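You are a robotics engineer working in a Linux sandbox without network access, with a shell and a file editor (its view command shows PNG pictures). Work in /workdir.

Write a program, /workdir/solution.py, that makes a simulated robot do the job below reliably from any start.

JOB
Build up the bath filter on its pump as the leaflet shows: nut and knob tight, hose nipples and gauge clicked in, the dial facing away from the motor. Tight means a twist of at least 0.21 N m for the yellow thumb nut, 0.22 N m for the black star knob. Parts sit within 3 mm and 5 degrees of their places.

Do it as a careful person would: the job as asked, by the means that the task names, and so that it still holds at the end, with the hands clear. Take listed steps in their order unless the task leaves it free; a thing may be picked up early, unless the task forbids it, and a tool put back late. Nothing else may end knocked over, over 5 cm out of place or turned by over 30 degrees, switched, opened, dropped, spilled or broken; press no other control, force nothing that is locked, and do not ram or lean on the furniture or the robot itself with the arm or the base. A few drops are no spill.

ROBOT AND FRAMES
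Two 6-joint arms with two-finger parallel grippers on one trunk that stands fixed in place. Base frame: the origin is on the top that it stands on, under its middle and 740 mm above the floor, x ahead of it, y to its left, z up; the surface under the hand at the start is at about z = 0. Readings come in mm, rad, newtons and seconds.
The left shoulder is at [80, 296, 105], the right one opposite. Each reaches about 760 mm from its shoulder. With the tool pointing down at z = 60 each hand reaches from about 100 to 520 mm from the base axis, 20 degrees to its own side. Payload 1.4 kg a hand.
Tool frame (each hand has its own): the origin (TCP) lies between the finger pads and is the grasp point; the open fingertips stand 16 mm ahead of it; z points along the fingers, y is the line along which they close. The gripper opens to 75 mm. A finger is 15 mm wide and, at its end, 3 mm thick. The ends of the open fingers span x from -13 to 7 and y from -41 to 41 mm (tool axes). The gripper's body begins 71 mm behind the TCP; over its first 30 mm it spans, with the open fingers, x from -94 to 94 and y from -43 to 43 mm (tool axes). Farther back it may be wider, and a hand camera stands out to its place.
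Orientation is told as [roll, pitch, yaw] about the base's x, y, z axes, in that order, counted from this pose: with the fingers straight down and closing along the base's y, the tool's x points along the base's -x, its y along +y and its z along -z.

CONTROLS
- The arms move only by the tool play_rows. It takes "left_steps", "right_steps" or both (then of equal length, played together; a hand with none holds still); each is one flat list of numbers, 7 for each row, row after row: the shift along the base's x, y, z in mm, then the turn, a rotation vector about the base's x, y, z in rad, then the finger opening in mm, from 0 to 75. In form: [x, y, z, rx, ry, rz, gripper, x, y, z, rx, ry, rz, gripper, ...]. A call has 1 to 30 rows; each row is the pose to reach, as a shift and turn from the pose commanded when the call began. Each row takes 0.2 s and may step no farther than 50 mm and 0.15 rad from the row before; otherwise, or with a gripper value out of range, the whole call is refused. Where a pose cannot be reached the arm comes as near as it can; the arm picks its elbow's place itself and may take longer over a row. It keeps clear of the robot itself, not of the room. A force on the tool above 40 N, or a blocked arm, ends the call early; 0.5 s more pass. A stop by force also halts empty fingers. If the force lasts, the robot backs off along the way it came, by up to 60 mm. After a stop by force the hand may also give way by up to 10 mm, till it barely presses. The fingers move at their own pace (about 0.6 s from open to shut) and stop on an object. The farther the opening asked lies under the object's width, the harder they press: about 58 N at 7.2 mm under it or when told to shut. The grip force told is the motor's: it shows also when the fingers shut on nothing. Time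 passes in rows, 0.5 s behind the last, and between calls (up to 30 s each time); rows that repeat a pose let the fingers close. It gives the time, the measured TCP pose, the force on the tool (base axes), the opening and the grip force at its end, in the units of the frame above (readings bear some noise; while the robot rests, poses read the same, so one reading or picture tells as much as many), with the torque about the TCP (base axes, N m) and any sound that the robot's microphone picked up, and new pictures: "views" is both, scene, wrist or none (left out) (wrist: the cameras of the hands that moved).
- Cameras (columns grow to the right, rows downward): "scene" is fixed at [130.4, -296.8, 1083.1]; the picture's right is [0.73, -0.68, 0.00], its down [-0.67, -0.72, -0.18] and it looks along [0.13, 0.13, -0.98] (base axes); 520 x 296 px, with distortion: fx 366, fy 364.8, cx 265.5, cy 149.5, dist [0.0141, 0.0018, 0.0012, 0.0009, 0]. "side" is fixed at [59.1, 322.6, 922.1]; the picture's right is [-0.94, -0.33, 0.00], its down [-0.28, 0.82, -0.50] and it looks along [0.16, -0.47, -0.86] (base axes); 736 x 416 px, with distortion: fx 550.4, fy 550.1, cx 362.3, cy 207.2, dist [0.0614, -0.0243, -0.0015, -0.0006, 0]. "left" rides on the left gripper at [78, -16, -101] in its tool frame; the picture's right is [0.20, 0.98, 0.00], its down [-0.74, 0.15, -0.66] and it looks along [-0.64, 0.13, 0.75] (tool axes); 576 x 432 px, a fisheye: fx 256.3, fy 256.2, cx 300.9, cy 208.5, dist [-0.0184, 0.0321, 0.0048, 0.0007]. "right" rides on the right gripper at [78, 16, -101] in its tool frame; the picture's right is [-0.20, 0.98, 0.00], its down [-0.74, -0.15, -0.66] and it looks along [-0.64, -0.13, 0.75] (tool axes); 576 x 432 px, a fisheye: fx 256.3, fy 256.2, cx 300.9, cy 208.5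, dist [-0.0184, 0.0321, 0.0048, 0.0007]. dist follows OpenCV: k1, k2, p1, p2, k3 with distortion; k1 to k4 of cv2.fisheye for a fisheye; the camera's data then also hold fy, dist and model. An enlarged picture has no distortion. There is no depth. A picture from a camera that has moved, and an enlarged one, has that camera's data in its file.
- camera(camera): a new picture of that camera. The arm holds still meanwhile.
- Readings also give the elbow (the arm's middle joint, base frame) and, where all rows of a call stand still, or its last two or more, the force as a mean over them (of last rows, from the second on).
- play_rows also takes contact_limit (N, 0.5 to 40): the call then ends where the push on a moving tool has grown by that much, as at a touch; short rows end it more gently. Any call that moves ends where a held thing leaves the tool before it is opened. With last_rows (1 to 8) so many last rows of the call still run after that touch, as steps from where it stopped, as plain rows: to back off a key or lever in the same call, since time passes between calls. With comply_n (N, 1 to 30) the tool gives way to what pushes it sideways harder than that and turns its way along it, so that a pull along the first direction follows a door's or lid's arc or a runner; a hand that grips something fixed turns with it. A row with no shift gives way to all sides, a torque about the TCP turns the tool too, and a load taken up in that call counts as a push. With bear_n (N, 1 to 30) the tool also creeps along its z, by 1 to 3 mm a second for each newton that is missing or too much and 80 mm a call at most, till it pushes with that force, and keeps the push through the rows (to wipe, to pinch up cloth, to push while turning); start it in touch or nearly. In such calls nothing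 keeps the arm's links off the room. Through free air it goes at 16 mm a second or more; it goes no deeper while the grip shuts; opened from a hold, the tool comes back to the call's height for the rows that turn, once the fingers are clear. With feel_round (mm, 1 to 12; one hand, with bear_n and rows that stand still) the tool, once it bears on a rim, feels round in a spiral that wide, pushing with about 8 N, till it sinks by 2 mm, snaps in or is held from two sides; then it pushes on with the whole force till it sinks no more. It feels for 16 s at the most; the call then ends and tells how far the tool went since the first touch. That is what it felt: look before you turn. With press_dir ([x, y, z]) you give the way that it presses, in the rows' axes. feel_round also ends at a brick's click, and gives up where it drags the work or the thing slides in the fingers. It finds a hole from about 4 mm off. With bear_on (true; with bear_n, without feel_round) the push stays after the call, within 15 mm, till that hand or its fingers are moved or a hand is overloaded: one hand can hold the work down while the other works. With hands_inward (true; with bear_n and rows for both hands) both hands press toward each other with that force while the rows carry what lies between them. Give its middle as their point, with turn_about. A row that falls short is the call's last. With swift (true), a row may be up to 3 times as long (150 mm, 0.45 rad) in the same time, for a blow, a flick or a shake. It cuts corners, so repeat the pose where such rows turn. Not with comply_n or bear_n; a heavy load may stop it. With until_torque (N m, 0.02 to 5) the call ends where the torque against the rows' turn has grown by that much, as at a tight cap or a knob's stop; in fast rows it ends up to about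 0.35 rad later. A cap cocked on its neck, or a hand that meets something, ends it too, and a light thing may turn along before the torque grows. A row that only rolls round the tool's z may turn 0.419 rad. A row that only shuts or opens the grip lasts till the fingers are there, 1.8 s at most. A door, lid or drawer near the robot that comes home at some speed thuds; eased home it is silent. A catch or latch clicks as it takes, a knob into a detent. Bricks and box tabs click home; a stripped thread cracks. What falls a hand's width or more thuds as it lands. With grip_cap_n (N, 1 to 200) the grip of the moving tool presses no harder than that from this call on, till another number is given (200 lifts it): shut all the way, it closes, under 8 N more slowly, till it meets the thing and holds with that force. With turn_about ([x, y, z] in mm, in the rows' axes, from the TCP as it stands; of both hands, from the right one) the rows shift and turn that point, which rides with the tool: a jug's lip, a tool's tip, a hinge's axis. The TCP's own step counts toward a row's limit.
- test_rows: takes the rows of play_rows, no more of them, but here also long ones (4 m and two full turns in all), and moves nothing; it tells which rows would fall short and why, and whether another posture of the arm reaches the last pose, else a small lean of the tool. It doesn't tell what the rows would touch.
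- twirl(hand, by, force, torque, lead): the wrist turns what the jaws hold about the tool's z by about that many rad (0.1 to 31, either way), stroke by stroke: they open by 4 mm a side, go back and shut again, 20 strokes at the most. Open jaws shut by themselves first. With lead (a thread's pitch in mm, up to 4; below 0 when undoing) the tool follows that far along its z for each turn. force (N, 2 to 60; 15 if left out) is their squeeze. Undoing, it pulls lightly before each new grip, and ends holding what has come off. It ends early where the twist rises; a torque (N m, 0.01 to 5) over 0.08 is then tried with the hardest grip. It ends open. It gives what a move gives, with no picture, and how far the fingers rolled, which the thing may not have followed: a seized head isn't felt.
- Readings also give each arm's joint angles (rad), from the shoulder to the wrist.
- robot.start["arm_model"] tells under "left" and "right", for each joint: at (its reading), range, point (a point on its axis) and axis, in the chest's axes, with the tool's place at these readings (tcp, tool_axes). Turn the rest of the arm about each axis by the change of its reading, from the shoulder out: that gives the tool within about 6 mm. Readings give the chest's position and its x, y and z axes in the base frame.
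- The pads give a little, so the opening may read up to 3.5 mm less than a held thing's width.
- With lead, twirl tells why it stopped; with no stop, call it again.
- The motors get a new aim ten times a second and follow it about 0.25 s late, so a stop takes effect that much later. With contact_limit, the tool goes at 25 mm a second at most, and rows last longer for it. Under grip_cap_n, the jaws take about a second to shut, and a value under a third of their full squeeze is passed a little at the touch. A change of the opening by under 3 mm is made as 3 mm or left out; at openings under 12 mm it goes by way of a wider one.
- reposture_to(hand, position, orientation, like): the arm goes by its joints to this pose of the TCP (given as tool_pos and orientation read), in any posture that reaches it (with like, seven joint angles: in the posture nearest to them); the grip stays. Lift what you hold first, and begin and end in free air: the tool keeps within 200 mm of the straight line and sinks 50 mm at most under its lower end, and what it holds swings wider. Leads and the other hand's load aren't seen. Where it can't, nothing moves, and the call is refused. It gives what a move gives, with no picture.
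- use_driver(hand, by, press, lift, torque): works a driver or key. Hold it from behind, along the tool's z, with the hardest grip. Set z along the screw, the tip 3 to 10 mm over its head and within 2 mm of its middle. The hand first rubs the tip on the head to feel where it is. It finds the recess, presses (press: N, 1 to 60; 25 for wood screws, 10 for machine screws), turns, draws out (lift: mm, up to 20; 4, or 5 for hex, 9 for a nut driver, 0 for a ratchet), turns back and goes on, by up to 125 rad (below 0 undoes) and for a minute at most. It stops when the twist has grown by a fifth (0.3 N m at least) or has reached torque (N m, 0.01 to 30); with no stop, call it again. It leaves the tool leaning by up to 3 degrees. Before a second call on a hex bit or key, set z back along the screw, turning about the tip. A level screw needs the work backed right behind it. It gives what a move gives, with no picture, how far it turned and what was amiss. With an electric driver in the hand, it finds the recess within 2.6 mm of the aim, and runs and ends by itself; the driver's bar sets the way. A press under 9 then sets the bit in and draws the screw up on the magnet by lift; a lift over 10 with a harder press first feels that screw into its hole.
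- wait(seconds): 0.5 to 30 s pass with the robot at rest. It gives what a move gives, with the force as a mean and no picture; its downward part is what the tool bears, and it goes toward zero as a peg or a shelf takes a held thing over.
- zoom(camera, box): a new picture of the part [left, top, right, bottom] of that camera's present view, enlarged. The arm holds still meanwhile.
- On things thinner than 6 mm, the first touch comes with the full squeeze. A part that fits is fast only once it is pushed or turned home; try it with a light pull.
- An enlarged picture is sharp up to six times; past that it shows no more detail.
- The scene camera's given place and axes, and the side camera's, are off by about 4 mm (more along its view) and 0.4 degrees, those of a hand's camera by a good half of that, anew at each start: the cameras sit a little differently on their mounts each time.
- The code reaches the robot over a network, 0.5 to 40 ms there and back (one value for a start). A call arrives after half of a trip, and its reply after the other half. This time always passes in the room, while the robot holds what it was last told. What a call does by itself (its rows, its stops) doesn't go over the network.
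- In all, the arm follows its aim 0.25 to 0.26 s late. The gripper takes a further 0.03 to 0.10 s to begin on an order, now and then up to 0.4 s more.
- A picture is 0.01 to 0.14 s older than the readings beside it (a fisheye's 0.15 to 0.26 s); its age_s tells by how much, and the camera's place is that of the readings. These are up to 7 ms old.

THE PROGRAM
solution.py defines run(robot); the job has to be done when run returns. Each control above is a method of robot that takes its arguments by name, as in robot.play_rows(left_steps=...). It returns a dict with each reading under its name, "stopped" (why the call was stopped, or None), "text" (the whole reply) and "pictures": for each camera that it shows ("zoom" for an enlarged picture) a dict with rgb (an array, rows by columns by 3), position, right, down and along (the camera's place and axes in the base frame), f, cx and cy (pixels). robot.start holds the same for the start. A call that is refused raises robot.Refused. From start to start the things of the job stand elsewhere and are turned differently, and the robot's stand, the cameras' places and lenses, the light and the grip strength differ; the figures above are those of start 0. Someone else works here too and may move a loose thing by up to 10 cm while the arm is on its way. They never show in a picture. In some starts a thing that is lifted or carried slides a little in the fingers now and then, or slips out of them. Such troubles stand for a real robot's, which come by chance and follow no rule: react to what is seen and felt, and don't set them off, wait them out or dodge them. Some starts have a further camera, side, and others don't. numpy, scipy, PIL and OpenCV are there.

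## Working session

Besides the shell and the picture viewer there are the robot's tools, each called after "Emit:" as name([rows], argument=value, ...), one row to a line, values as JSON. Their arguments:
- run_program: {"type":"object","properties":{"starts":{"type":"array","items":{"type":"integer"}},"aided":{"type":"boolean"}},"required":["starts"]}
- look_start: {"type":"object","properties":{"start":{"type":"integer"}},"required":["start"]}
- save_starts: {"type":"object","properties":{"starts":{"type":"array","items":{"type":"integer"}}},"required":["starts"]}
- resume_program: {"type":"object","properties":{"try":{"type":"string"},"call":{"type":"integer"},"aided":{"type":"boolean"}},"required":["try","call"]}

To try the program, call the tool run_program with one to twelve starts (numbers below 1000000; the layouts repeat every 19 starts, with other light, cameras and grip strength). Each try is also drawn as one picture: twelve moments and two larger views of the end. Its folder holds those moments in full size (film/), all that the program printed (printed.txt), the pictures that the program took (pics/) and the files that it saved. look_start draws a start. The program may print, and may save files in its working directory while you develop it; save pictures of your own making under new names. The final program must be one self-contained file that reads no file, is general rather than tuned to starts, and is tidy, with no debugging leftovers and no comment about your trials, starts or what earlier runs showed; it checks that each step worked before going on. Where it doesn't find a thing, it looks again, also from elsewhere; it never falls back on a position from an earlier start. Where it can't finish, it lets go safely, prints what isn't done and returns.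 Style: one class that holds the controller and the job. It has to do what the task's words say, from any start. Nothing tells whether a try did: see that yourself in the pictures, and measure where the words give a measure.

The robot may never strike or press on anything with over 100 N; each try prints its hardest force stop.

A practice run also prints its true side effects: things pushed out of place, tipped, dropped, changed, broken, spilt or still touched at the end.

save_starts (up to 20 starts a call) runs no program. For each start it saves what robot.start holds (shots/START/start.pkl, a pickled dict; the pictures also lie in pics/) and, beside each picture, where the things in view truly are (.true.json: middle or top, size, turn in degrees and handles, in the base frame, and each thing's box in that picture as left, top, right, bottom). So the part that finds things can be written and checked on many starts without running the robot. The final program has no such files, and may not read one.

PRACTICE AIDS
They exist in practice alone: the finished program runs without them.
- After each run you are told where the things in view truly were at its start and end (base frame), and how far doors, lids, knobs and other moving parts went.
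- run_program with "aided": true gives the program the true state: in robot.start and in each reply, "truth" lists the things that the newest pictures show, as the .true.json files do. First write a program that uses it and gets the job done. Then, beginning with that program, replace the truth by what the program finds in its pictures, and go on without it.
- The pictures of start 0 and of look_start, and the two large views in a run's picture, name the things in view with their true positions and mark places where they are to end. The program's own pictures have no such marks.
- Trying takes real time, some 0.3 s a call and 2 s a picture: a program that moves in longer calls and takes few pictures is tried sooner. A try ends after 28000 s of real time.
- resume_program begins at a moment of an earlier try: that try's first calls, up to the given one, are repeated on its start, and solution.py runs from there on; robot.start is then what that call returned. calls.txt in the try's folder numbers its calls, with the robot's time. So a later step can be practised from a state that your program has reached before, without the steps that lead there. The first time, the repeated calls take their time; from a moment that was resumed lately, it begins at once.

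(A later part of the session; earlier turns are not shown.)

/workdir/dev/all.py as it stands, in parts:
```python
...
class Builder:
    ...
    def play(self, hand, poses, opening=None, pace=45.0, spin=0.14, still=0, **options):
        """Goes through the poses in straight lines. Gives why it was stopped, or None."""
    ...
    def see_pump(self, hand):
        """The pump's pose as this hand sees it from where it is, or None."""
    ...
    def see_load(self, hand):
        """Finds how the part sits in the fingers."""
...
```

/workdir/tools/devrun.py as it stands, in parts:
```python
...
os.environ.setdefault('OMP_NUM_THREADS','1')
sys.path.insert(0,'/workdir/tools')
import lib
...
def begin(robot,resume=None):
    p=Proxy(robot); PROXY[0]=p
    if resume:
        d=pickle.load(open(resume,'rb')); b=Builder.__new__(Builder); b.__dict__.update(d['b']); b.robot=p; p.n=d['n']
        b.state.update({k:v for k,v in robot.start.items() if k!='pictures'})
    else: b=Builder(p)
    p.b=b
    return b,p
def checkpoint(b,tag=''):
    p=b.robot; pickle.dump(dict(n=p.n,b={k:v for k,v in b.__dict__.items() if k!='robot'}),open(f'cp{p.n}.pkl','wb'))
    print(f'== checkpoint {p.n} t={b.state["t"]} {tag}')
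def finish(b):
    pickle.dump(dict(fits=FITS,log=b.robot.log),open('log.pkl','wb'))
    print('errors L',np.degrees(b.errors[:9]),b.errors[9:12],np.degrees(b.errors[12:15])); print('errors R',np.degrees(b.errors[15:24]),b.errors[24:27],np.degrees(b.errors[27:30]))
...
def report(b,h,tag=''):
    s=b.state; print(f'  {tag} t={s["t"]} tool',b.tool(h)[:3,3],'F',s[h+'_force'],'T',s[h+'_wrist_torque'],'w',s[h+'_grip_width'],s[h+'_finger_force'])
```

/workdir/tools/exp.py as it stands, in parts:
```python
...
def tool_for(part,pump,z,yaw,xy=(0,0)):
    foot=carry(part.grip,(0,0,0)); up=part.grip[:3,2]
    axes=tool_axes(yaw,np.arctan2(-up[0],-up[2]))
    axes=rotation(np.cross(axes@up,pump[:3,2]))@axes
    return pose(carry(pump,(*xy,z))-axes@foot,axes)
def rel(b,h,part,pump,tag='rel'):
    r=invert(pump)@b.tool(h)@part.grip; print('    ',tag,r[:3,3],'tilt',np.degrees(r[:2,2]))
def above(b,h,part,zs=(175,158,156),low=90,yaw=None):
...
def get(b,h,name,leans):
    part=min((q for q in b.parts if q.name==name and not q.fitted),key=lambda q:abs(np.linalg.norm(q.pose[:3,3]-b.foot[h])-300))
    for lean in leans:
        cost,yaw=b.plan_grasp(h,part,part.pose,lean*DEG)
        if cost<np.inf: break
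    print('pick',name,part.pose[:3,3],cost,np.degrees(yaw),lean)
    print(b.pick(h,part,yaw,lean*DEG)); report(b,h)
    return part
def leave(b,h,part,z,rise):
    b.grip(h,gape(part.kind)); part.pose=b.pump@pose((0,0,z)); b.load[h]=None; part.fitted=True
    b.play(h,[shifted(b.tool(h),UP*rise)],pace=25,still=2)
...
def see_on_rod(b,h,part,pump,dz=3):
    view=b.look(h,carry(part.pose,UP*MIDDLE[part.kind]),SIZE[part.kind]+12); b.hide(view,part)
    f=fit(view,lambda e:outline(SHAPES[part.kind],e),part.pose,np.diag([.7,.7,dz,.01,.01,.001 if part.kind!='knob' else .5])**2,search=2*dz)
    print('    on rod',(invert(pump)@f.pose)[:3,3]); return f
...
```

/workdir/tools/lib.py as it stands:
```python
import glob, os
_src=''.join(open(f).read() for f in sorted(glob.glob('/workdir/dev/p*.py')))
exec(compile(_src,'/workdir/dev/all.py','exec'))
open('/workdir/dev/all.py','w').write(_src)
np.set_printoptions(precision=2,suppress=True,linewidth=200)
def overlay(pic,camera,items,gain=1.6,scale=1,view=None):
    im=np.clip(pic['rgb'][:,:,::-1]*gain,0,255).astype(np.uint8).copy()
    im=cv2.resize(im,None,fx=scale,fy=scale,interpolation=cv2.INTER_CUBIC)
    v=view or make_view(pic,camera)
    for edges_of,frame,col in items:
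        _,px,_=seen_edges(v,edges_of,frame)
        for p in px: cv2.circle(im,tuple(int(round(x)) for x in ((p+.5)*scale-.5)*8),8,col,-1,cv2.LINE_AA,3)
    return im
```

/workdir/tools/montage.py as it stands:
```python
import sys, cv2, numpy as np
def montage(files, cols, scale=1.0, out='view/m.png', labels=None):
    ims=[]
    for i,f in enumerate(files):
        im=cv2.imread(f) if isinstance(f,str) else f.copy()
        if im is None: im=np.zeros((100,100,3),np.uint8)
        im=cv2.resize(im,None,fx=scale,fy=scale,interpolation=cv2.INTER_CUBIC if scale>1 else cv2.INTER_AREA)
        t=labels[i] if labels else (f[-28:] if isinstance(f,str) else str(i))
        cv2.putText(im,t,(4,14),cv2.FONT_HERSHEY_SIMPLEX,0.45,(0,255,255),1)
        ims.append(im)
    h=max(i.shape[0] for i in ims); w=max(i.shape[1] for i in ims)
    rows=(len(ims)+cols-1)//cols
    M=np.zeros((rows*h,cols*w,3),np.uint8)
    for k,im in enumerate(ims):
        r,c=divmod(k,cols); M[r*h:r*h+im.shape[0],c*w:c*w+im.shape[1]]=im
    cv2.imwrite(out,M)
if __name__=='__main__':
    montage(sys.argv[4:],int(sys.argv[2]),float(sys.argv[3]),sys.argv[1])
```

Emit:
resume_program(try="012_start12", call=296, aided=true)

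```text
start 12: the program ran to its end; ended at 528 s after 81 calls; force stops 0; side effects: bf nut is still touched; picture: runs/013_start12/film.png
truly, at the start (base frame, mm): blue filter grid middle [317.0, 189.0, 4.0], turned 49.0 degrees; white filter disc middle [234.0, 88.0, 4.0], turned 102.0 degrees; blue filter grid middle [91.0, -128.0, 4.0], turned 2.0 degrees; black carbon disc middle [365.0, 1.0, 4.0], turned 90.0 degrees; blue filter grid middle [193.0, -38.0, 4.0], turned 47.0 degrees; steel press plate middle [189.0, -165.0, 4.0], turned -141.0 degrees; clear filter sleeve middle [422.0, -277.0, 40.0], turned 170.0 degrees; grey filter lid middle [340.0, -349.0, 7.0], turned 2.0 degrees; yellow thumb nut middle [100.0, -484.0, 7.0], turned 107.0 degrees; black star knob middle [162.0, -394.0, 15.0], turned -65.0 degrees; red hose nipple middle [416.0, -401.0, 9.0], turned 67.0 degrees; blue hose nipple middle [214.0, -252.0, 9.0], turned 175.0 degrees; pressure gauge middle [527.0, -516.0, 10.0], turned -72.0 degrees; filter leaflet middle [575.0, -175.0, 133.0], turned -88.0 degrees; fittings holder middle [278.0, -555.0, 12.0], turned -90.0 degrees; green lens middle [328.0, -713.0, 23.0], turned -90.0 degrees
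truly, at the end (base frame, mm): blue filter grid middle [282.0, -200.0, 92.0], turned 7.0 degrees; white filter disc middle [283.0, -201.0, 68.0], turned 60.0 degrees; blue filter grid middle [282.0, -201.0, 76.0], turned -31.0 degrees; black carbon disc middle [282.0, -200.0, 84.0], turned 66.0 degrees; blue filter grid middle [284.0, -200.0, 60.0], turned 9.0 degrees; steel press plate middle [283.0, -201.0, 100.0], turned -108.0 degrees; clear filter sleeve middle [422.0, -277.0, 40.0], turned 170.0 degrees; grey filter lid middle [340.0, -349.0, 7.0], turned 2.0 degrees; yellow thumb nut middle [283.0, -200.0, 111.0], turned 156.0 degrees; black star knob middle [162.0, -394.0, 15.0], turned -65.0 degrees; red hose nipple middle [416.0, -401.0, 9.0], turned 67.0 degrees; blue hose nipple middle [214.0, -252.0, 9.0], turned 175.0 degrees; pressure gauge middle [527.0, -516.0, 10.0], turned -72.0 degrees; filter leaflet middle [575.0, -175.0, 133.0], turned -88.0 degrees; fittings holder middle [278.0, -555.0, 12.0], turned -90.0 degrees
 w 29.0 52.4
  cmd 24 turned 17.3 nut 160.0 t=504.0 tool [ 278.75 -200.39  124.08] F [3.3, -0.9, 3.6] T [0.02, 0.19, 0.98] w 29.0 53.2
  cmd 27 turned 19.4 nut 160.0 t=505.3 tool [ 278.94 -200.57  124.22] F [1.3, 2.6, 3.2] T [-0.34, -0.1, 1.06] w 29.3 53.4
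  cmd 30 turned 22.9 nut 160.0 t=506.7 tool [ 279.35 -200.1   124.29] F [1.9, 1.6, 3.8] T [-0.22, 0.02, 1.05] w 29.5 53.5
  cmd 33 turned 26.4 nut 159.0 t=508.0 tool [ 278.94 -200.3   124.41] F [3.8, 0.6, 1.4] T [-0.03, 0.11, 0.97] w 29.7 52.4
  cmd 36 turned 29.9 nut 159.0 t=509.4 tool [ 279.54 -200.02  124.29] F [2.6, -1.5, 3.1] T [0.27, 0.36, 0.88] w 29.7 52.9
  cmd 39 turned 33.2 nut 159.0 t=510.8 tool [ 279.94 -199.93  124.17] F [-1.4, 1.2, -0.8] T [-0.13, 0.02, 0.86] w 29.7 52.5
  cmd 42 turned 37.2 nut 158.0 t=512.1 tool [ 280.03 -199.86  124.31] F [3.4, -0.6, 2.7] T [0.17, 0.26, 0.7] w 29.7 52.9
  cmd 45 turned 40.6 nut 158.0 t=513.5 tool [ 280.52 -200.04  124.54] F [1.7, 1.7, 0.5] T [-0.05, -0.2, 0.59] w 29.5 52.8
  cmd 48 turned 44.3 nut 158.0 t=514.8 tool [ 279.71 -200.45  124.24] F [3.0, 1.8, 1.4] T [-0.01, 0.08, 0.49] w 29.0 52.5
  cmd 51 turned 46.6 nut 158.0 t=516.2 tool [ 279.49 -200.74  124.17] F [-0.8, 2.2, 0.3] T [-0.44, -0.21, 0.58] w 28.8 53.3
  cmd 54 turned 48.1 nut 158.0 t=517.5 tool [ 279.49 -200.66  124.21] F [3.5, 1.5, 3.3] T [-0.17, 0.24, 0.86] w 28.8 53.2
  cmd 57 turned 50.4 nut 158.0 t=518.9 tool [ 279.99 -200.56  124.12] F [-0.5, -0.6, -0.9] T [-0.1, 0.28, 1.01] w 29.0 53.3
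  cmd 60 turned 52.9 nut 157.0 t=520.2 tool [ 280.58 -200.45  124.32] F [3.3, 1.5, 0.4] T [-0.23, 0.19, 1.11] w 29.0 53.6
  cmd 63 turned 56.2 nut 157.0 t=521.6 tool [ 281.08 -200.47  124.52] F [0.9, 0.9, 0.0] T [0.3, 0.07, 1.07] w 29.3 53.3
  cmd 66 turned 59.5 nut 157.0 t=523.0 tool [ 281.57 -200.46  124.38] F [1.5, -1.4, -0.6] T [0.48, 0.06, 1.05] w 29.5 52.6
  cmd 69 turned 63.0 nut 156.0 t=524.3 tool [ 282.66 -200.49  124.26] F [0.2, -1.0, 0.1] T [0.2, -0.05, 0.92] w 29.5 53.6
  cmd 72 turned 68.3 nut 156.0 t=525.7 tool [ 283.84 -201.06  124.65] F [2.5, 0.0, -0.3] T [0.13, 0.0, 0.55] w 28.8 53.5
  cmd 75 turned 70.8 nut 156.0 t=527.0 tool [ 284.13 -200.78  124.73] F [4.5, -0.4, 0.0] T [0.25, -0.06, 0.7] w 28.6 53.3
  cmd 78 turned 73.4 nut 156.0 t=528.4 tool [ 284.82 -201.1   124.72] F [2.6, -0.7, 0.2] T [-0.06, 0.08, 0.68] w 28.4 53.0
errors L [0. 0. 0. 0. 0. 0. 0. 0. 0.] [0. 0. 0.] [0. 0. 0.]
errors R [-0.94  0.21 -0.08  1.66 -1.48 -0.21 -0.01  0.01  0.09] [ 3.2   0.3  -2.45] [ 0.   -0.08  0.05]
```

```bash
cd /workdir && cut -c1-220 runs/013_start12/printed.txt | head -22
```

```text
{'name': 'yellow thumb nut', 'centre': [283.0, -200.0, 111.0], 'size': [31.0, 31.0, 14.0], 'yaw': 162.0, 'tilt': 0, 'foot_top_z': [104.0, 118.0]}
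  gripped t=473.4 tool [ 276.84 -201.44  123.67] F [1.6, 0.6, 0.2] T [0.02, -0.11, -0.04] w 30.1 16.1
162.0
  cmd 3 turned 2.7 nut 162.0 t=475.3 tool [ 277.13 -202.43  123.53] F [3.5, 0.9, 3.3] T [-0.07, 0.21, 0.08] w 30.1 16.4
  cmd 6 turned 5.3 nut 162.0 t=476.8 tool [ 277.05 -200.9   124.02] F [5.9, -0.4, -0.3] T [0.03, 0.16, 0.19] w 29.9 15.7
  cmd 9 turned 8.6 nut 162.0 t=478.2 tool [ 277.54 -201.47  123.69] F [-4.5, -0.3, 0.4] T [-0.08, -0.25, 0.02] w 29.7 16.2
  cmd 12 turned 11.6 nut 162.0 t=479.6 tool [ 277.55 -200.22  123.89] F [-3.6, -2.6, 0.1] T [0.01, -0.2, 0.17] w 29.5 15.4
  cmd 15 turned 13.9 nut 162.0 t=480.9 tool [ 278.04 -200.89  123.87] F [6.1, 0.7, 2.1] T [0.09, 0.24, 0.29] w 29.5 16.0
  cmd 18 turned 16.2 nut 162.0 t=482.8 tool [ 278.24 -200.62  123.73] F [-1.4, -1.0, -0.7] T [-0.03, -0.18, 0.31] w 29.5 16.1
  cmd 21 turned 19.1 nut 162.0 t=484.1 tool [ 278.75 -199.96  123.94] F [-1.6, -1.0, 0.1] T [0.14, -0.02, 0.33] w 29.7 17.5
  cmd 24 turned 21.9 nut 162.0 t=485.5 tool [ 278.14 -200.74  124.19] F [3.0, 1.5, 0.7] T [-0.11, -0.01, 0.33] w 29.7 17.9
  cmd 27 turned 25.3 nut 162.0 t=486.8 tool [ 277.92 -201.13  124.03] F [0.7, 1.2, 0.4] T [-0.03, -0.09, 0.3] w 29.9 19.6
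  cmd 30 turned 28.3 nut 162.0 t=488.2 tool [ 277.12 -201.06  123.78] F [3.6, 1.4, 1.4] T [0.0, 0.09, 0.28] w 29.9 18.5
  gripped t=493.1 tool [ 277.33 -202.62  124.63] F [0.6, 1.9, -0.5] T [-0.17, 0.15, -0.11] w 29.7 52.6
162.0
  cmd 3 turned 0.2 nut 162.0 t=494.5 tool [ 276.84 -201.96  124.51] F [4.0, -0.2, 5.5] T [0.07, 0.24, 0.42] w 29.7 53.3
  cmd 6 turned 1.1 nut 161.0 t=495.9 tool [ 277.32 -202.94  124.3 ] F [0.3, -2.3, 1.2] T [0.05, 0.36, 0.72] w 29.7 52.5
  cmd 9 turned 4.2 nut 161.0 t=497.2 tool [ 277.43 -202.17  124.48] F [-0.8, -0.3, -0.3] T [-0.14, -0.02, 0.68] w 29.7 52.8
  cmd 12 turned 7.8 nut 161.0 t=498.6 tool [ 277.84 -201.31  124.46] F [1.0, 0.8, 0.9] T [-0.11, -0.2, 0.56] w 29.5 53.0
  cmd 15 turned 11.0 nut 161.0 t=499.9 tool [ 278.14 -201.02  124.32] F [2.6, 1.2, 3.4] T [0.03, 0.29, 0.59] w 29.0 51.9
  cmd 18 turned 13.7 nut 161.0 t=501.3 tool [ 278.35 -200.64  124.11] F [1.6, -0.1, 3.1] T [-0.17, -0.2, 0.59] w 28.8 53.3
  cmd 21 turned 15.4 nut 161.0 t=502.6 tool [ 278.55 -200.57  124.09] F [2.7, 0.1, 2.9] T [0.0, 0.22, 0.83] w 29.0 52.4
```

```bash
cd /workdir
cat > solution.py <<'EOF'
import sys; sys.path.insert(0,'/workdir/tools')
from exp import *
def run(robot):
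    b,p=begin(robot,'/workdir/runs/012_start12/cp296.pkl'); h='right'
    try:
        nut=[q for q in b.parts if q.name=='nut'][0]; leave(b,h,nut,104,55)
        part=get(b,h,'sleeve',(30,38))
        pump,yaw=above(b,h,part,(170,158),52)
        checkpoint(b,'sleeve above')
        for zz in (125,108,90,66,60,56,53,51,49,47,45):
            b.play(h,[tool_for(part,pump,zz,yaw)],pace=6,still=3); report(b,h,f'z={zz}'); rel(b,h,part,pump)
            if zz in(108,66,45):
                p2=b.see_pump(h); b.see_load(h); rel(b,h,part,p2,'seen'); checkpoint(b,f'sleeve {zz}'); pump=p2
        leave(b,h,part,50,75); b.see_pump(h); see_on_rod(b,h,part,b.pump,2)
        checkpoint(b,'sleeve on')
        part=get(b,h,'lid',(22,30))
        checkpoint(b,'lid held')
    finally: finish(b)
EOF
```

```text
(no output)
```

Emit:
resume_program(try="012_start12", call=296)

```text
start 12: the program ran to its end; ended at 531 s after 49 calls; force stops 0; side effects: bf lid is still touched; picture: runs/014_start12/film.png
truly, at the start (base frame, mm): blue filter grid middle [317.0, 189.0, 4.0], turned 49.0 degrees; white filter disc middle [234.0, 88.0, 4.0], turned 102.0 degrees; blue filter grid middle [91.0, -128.0, 4.0], turned 2.0 degrees; black carbon disc middle [365.0, 1.0, 4.0], turned 90.0 degrees; blue filter grid middle [193.0, -38.0, 4.0], turned 47.0 degrees; steel press plate middle [189.0, -165.0, 4.0], turned -141.0 degrees; clear filter sleeve middle [422.0, -277.0, 40.0], turned 170.0 degrees; grey filter lid middle [340.0, -349.0, 7.0], turned 2.0 degrees; yellow thumb nut middle [100.0, -484.0, 7.0], turned 107.0 degrees; black star knob middle [162.0, -394.0, 15.0], turned -65.0 degrees; red hose nipple middle [416.0, -401.0, 9.0], turned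 67.0 degrees; blue hose nipple middle [214.0, -252.0, 9.0], turned 175.0 degrees; pressure gauge middle [527.0, -516.0, 10.0], turned -72.0 degrees; filter leaflet middle [575.0, -175.0, 133.0], turned -88.0 degrees; fittings holder middle [278.0, -555.0, 12.0], turned -90.0 degrees; green lens middle [328.0, -713.0, 23.0], turned -90.0 degrees
truly, at the end (base frame, mm): blue filter grid middle [282.0, -200.0, 92.0], turned 12.0 degrees; white filter disc middle [283.0, -200.0, 68.0], turned 61.0 degrees; blue filter grid middle [282.0, -201.0, 76.0], turned -29.0 degrees; black carbon disc middle [282.0, -200.0, 84.0], turned 70.0 degrees; blue filter grid middle [284.0, -200.0, 60.0], turned 9.0 degrees; steel press plate middle [283.0, -201.0, 100.0], turned -102.0 degrees; clear filter sleeve middle [283.0, -200.0, 90.0], turned -169.0 degrees; grey filter lid middle [339.0, -349.0, 28.0], turned 2.0 degrees; yellow thumb nut middle [283.0, -200.0, 111.0], turned 162.0 degrees; black star knob middle [162.0, -394.0, 15.0], turned -65.0 degrees; red hose nipple middle [416.0, -401.0, 9.0], turned 67.0 degrees; blue hose nipple middle [214.0, -252.0, 9.0], turned 175.0 degrees; pressure gauge middle [527.0, -516.0, 10.0], turned -72.0 degrees; fittings holder middle [278.0, -555.0, 12.0], turned -90.0 degrees; filter leaflet middle [575.0, -175.0, 133.0], turned -88.0 degrees; green lens middle [328.0, -713.0, 23.0], turned -90.0 degrees
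126.9 ] F [-1.6, -1.2, -1.3] T [0.02, 0.02, 0.04] w 58.5 15.7
     rel [ 0.29 -0.11 65.21] tilt [-0.07  0.1 ]
   [322] fit8 see_pump  step [-0.53  0.79  0.25] [-0.02 -0.01  0.06] sup 0.96 n 248 sur 1.4
   [323] fit9 see_load sleeve step [0.06 0.13 0.47] [-0.13 -0.11  0.08] sup 0.55 n 235 sur 0.5
     seen [ 0.81  0.11 65.05] tilt [-0.1  -0.09]
== checkpoint 323 t=501.4 sleeve 66
  z=60 t=503.6 tool [ 273.73 -201.11  122.51] F [3.3, 0.9, 2.0] T [0.03, 0.09, 0.05] w 58.5 15.1
     rel [ 0.25  0.2  60.66] tilt [ 0.03 -0.08]
  z=56 t=505.7 tool [ 273.21 -201.42  117.4 ] F [3.7, -0.8, 1.3] T [-0.01, 0.07, 0.09] w 58.5 16.2
     rel [-0.22 -0.33 55.55] tilt [-0.01  0.12]
  z=53 t=507.0 tool [ 274.1  -201.69  115.11] F [0.5, 1.0, 1.3] T [-0.04, 0.04, 0.0] w 58.5 16.0
     rel [ 0.58 -0.26 53.27] tilt [ 0.09 -0.21]
  z=51 t=508.3 tool [ 273.62 -200.94  113.87] F [2.1, 0.7, 0.7] T [-0.01, 0.07, 0.04] w 58.5 15.6
     rel [ 0.35  0.19 52.04] tilt [-0.16  0.06]
  z=49 t=510.2 tool [ 274.   -201.42  111.38] F [-2.6, -0.8, 2.4] T [-0.03, 0.18, -0.03] w 58.5 16.3
     rel [ 0.69 -0.16 49.55] tilt [-0.12 -0.04]
  z=47 t=512.0 tool [ 274.42 -201.03  110.93] F [-1.3, 0.3, 9.7] T [0.09, 0.26, 0.05] w 58.5 15.3
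     rel [ 1.5   0.39 49.13] tilt [-0.48 -0.2 ]
  z=45 t=513.8 tool [ 274.33 -200.28  107.63] F [-4.2, -4.2, 14.5] T [0.22, 0.18, 0.11] w 58.5 15.8
     rel [ 1.31  0.89 45.82] tilt [-0.41  0.05]
   [331] fit10 see_pump  step [-1.81  0.32 -2.77] [-0.16  0.23  0.13] sup 0.91 n 247 sur 4.8
   [332] fit11 see_load sleeve step [-1.08 -0.31 -1.62] [-0.05 -0.43  0.04] sup 0.40 n 215 sur 2.1
     seen [ 2.61  0.99 50.82] tilt [-1.02 -0.32]
== checkpoint 332 t=513.8 sleeve 45
   [335] fit12 see_pump  step [0.49 0.04 0.5 ] [ 0.03 -0.01 -0.1 ] sup 1.00 n 234 sur 1.2
    on rod [ 0.58  0.52 51.56]
== checkpoint 336 t=518.5 sleeve on
pick lid [ 340. -349.    0.] 1.6191885100446415 -21.926245506651707 22
   [338] fit13 see_loose lid step [-6.26 -1.91 -0.12] [ 0.09  0.05 -0.16] sup 0.47 n 202 sur 0.9
   [340] fit14 see_loose lid step [ 0.59 -1.37 -0.83] [ 0.08  0.1  -5.86] sup 0.46 n 204 sur 1.7
   [345] fit15 see_load lid step [2.53 0.47 1.68] [ 0.32  1.24 -0.17] sup 0.54 n 161 sur 3.1
True
   t=531.3 tool [ 330.71 -350.06   46.61] F [-1.0, 0.1, -2.6] T [0.02, 0.01, 0.02] w 57.4 21.5
== checkpoint 345 t=531.3 lid held
errors L [0. 0. 0. 0. 0. 0. 0. 0. 0.] [0. 0. 0.] [0. 0. 0.]
errors R [-0.92  0.19  0.37  1.66 -1.47 -0.24 -0.   -0.08  0.14] [ 3.18  0.25 -2.38] [-0.02 -0.08  0.06]
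```

```bash
cd /workdir && cut -c1-220 runs/014_start12/printed.txt | head -32; cd runs/014_start12;  python3 ../../tools/montage.py ../../view/m.png 5 0.66 f0*.jpg
```

```text
pick sleeve [ 422. -277.    0.] 0.031255171377824006 3.635452957126282 30
   [300] fit0 see_loose sleeve step [-2.43 -2.67 -0.83] [-0.07 -0.03  3.77] sup 0.33 n 374 sur 1.3
   [303] fit1 see_loose sleeve step [-2.03  0.25 -0.04] [ 0.01  0.04 -1.88] sup 0.49 n 374 sur 1.0
   [308] fit2 see_load sleeve step [ 0.15 -0.07 -0.25] [ 0.08  0.06 -0.05] sup 0.50 n 292 sur 0.3
True
   t=483.0 tool [ 411.42 -280.43   83.87] F [5.6, 0.0, 1.1] T [0.04, 0.08, 0.01] w 58.5 15.9
place 0.1368567157472677 24.61415901866471
   [310] fit3 see_pump  step [ 0.23  0.19 -0.04] [-0.04  0.02  0.11] sup 0.99 n 222 sur 0.9
   [311] fit4 see_load sleeve step [-0.26 -0.02  0.16] [-0.1   0.06  0.07] sup 0.59 n 293 sur 0.5
     rel [ -0.23  -2.21 172.14] tilt [ 0.09 -0.18]
   [315] fit5 see_pump  step [ 0.67 -0.07  0.48] [ 0.05 -0.01 -0.12] sup 1.00 n 228 sur 1.4
     rel [ -0.13   1.22 156.81] tilt [ 0.13 -0.06]
== checkpoint 315 t=492.2 sleeve above
  z=125 t=494.7 tool [ 273.74 -201.39  186.45] F [0.9, -0.1, 0.0] T [-0.03, 0.04, 0.01] w 58.5 15.6
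     rel [ -0.8    0.69 124.83] tilt [0.06 0.25]
  z=108 t=496.4 tool [ 274.7  -201.96  168.68] F [2.3, -0.7, 1.4] T [0.01, 0.02, 0.0] w 58.5 15.5
     rel [  0.09   0.44 107.07] tilt [ 0.13 -0.06]
   [318] fit6 see_pump  step [-0.07  0.9   0.59] [ 0.   -0.02  0.06] sup 0.99 n 247 sur 1.5
   [319] fit7 see_load sleeve step [ 0.08 -0.12 -0.04] [ 0.1  -0.11 -0.06] sup 0.53 n 292 sur 0.3
     seen [  0.72  -0.8  106.91] tilt [-0.   -0.03]
== checkpoint 319 t=496.4 sleeve 108
  z=90 t=498.7 tool [ 273.74 -201.14  152.58] F [-4.1, -2.0, -4.2] T [0.06, -0.04, 0.04] w 58.5 15.5
     rel [ 0.03  0.12 90.9 ] tilt [-0.23 -0.08]
  z=66 t=501.4 tool [ 274.17 -201.18  126.9 ] F [-1.6, -1.2, -1.3] T [0.02, 0.02, 0.04] w 58.5 15.7
     rel [ 0.29 -0.11 65.21] tilt [-0.07  0.1 ]
   [322] fit8 see_pump  step [-0.53  0.79  0.25] [-0.02 -0.01  0.06] sup 0.96 n 248 sur 1.4
   [323] fit9 see_load sleeve step [0.06 0.13 0.47] [-0.13 -0.11  0.08] sup 0.55 n 235 sur 0.5
     seen [ 0.81  0.11 65.05] tilt [-0.1  -0.09]
== checkpoint 323 t=501.4 sleeve 66
  z=60 t=503.6 tool [ 273.73 -201.11  122.51] F [3.3, 0.9, 2.0] T [0.03, 0.09, 0.05] w 58.5 15.1
     rel [ 0.25  0.2  60.66] tilt [ 0.03 -0.08]
  z=56 t=505.7 tool [ 273.21 -201.42  117.4 ] F [3.7, -0.8, 1.3] T [-0.01, 0.07, 0.09] w 58.5 16.2
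```

View /workdir/view/m.png

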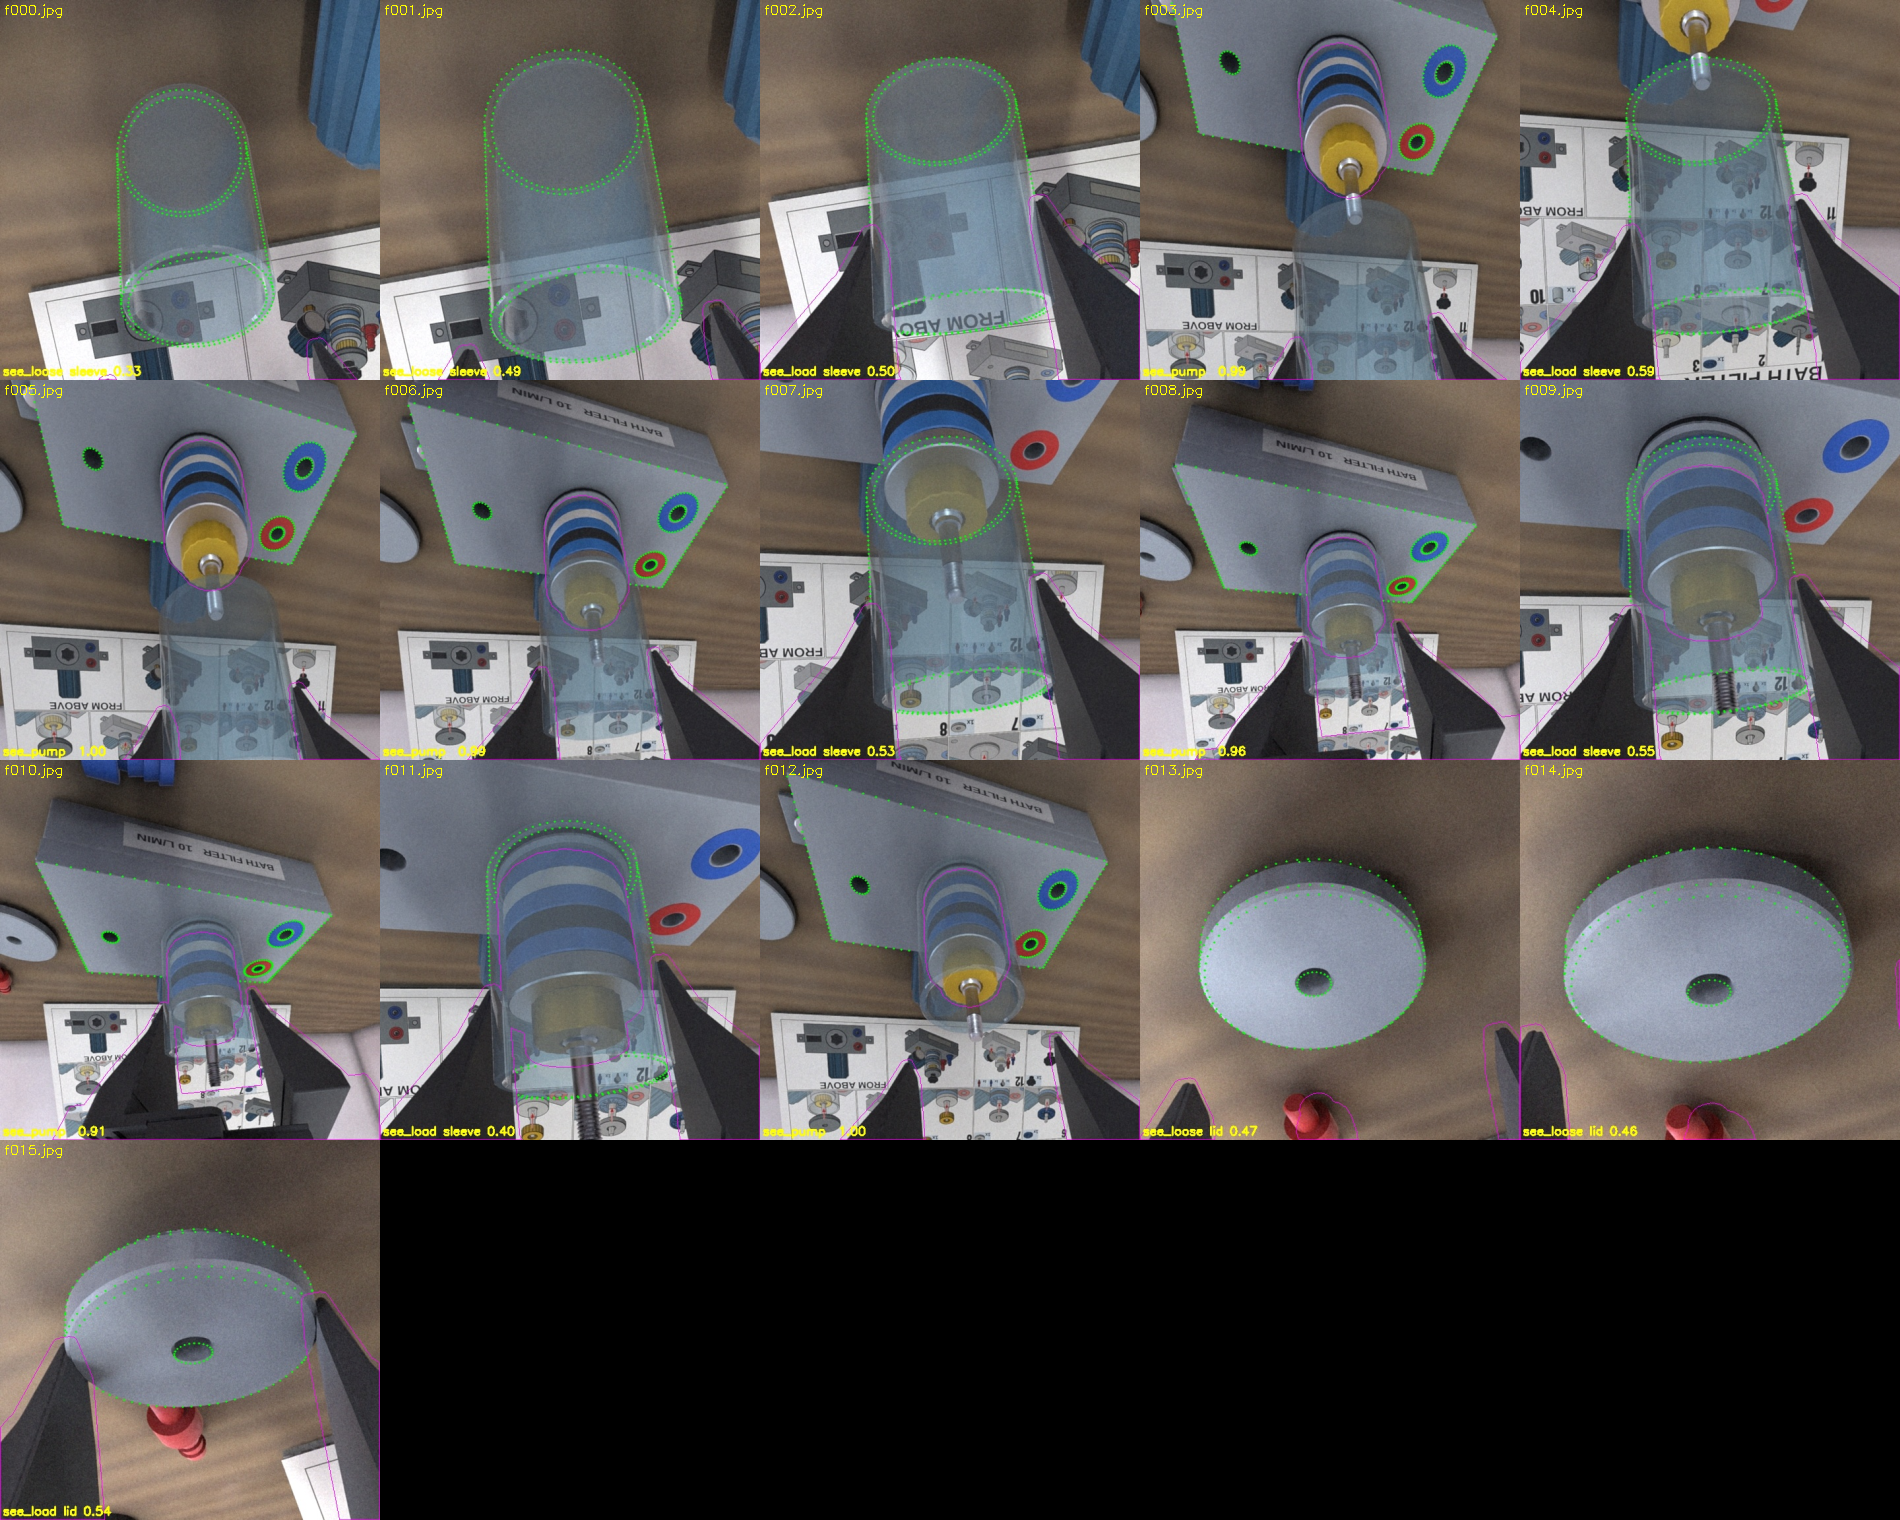

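```bash
cd /workdir; ls; ls dev tools runs; wc -l dev/*.py tools/*.py
```

```text
dev
pics
runs
shots
solution.py
start0
tools
view
dev:
all.py
p1_math.py
p2_vision.py
p3_shapes.py
p4_kinds.py
p5_builder.py
p6_job.py

runs:
002_start0
003_start17
004_start17
005_start12
006_start12
007_start12
008_start12
009_start12
010_start12
011_start12
012_start12
013_start12
014_start12

tools:
__pycache__
base.py
devrun.py
exp.py
fit0.py
kin.py
lib.py
montage.py
shapefit.py
views.py
vis0.py
   957 dev/all.py
   172 dev/p1_math.py
   222 dev/p2_vision.py
   140 dev/p3_shapes.py
    23 dev/p4_kinds.py
   364 dev/p5_builder.py
    36 dev/p6_job.py
    44 tools/base.py
    68 tools/devrun.py
    38 tools/exp.py
    43 tools/fit0.py
    45 tools/kin.py
    13 tools/lib.py
    18 tools/montage.py
    36 tools/shapefit.py
    15 tools/views.py
    42 tools/vis0.py
  2276 total
```

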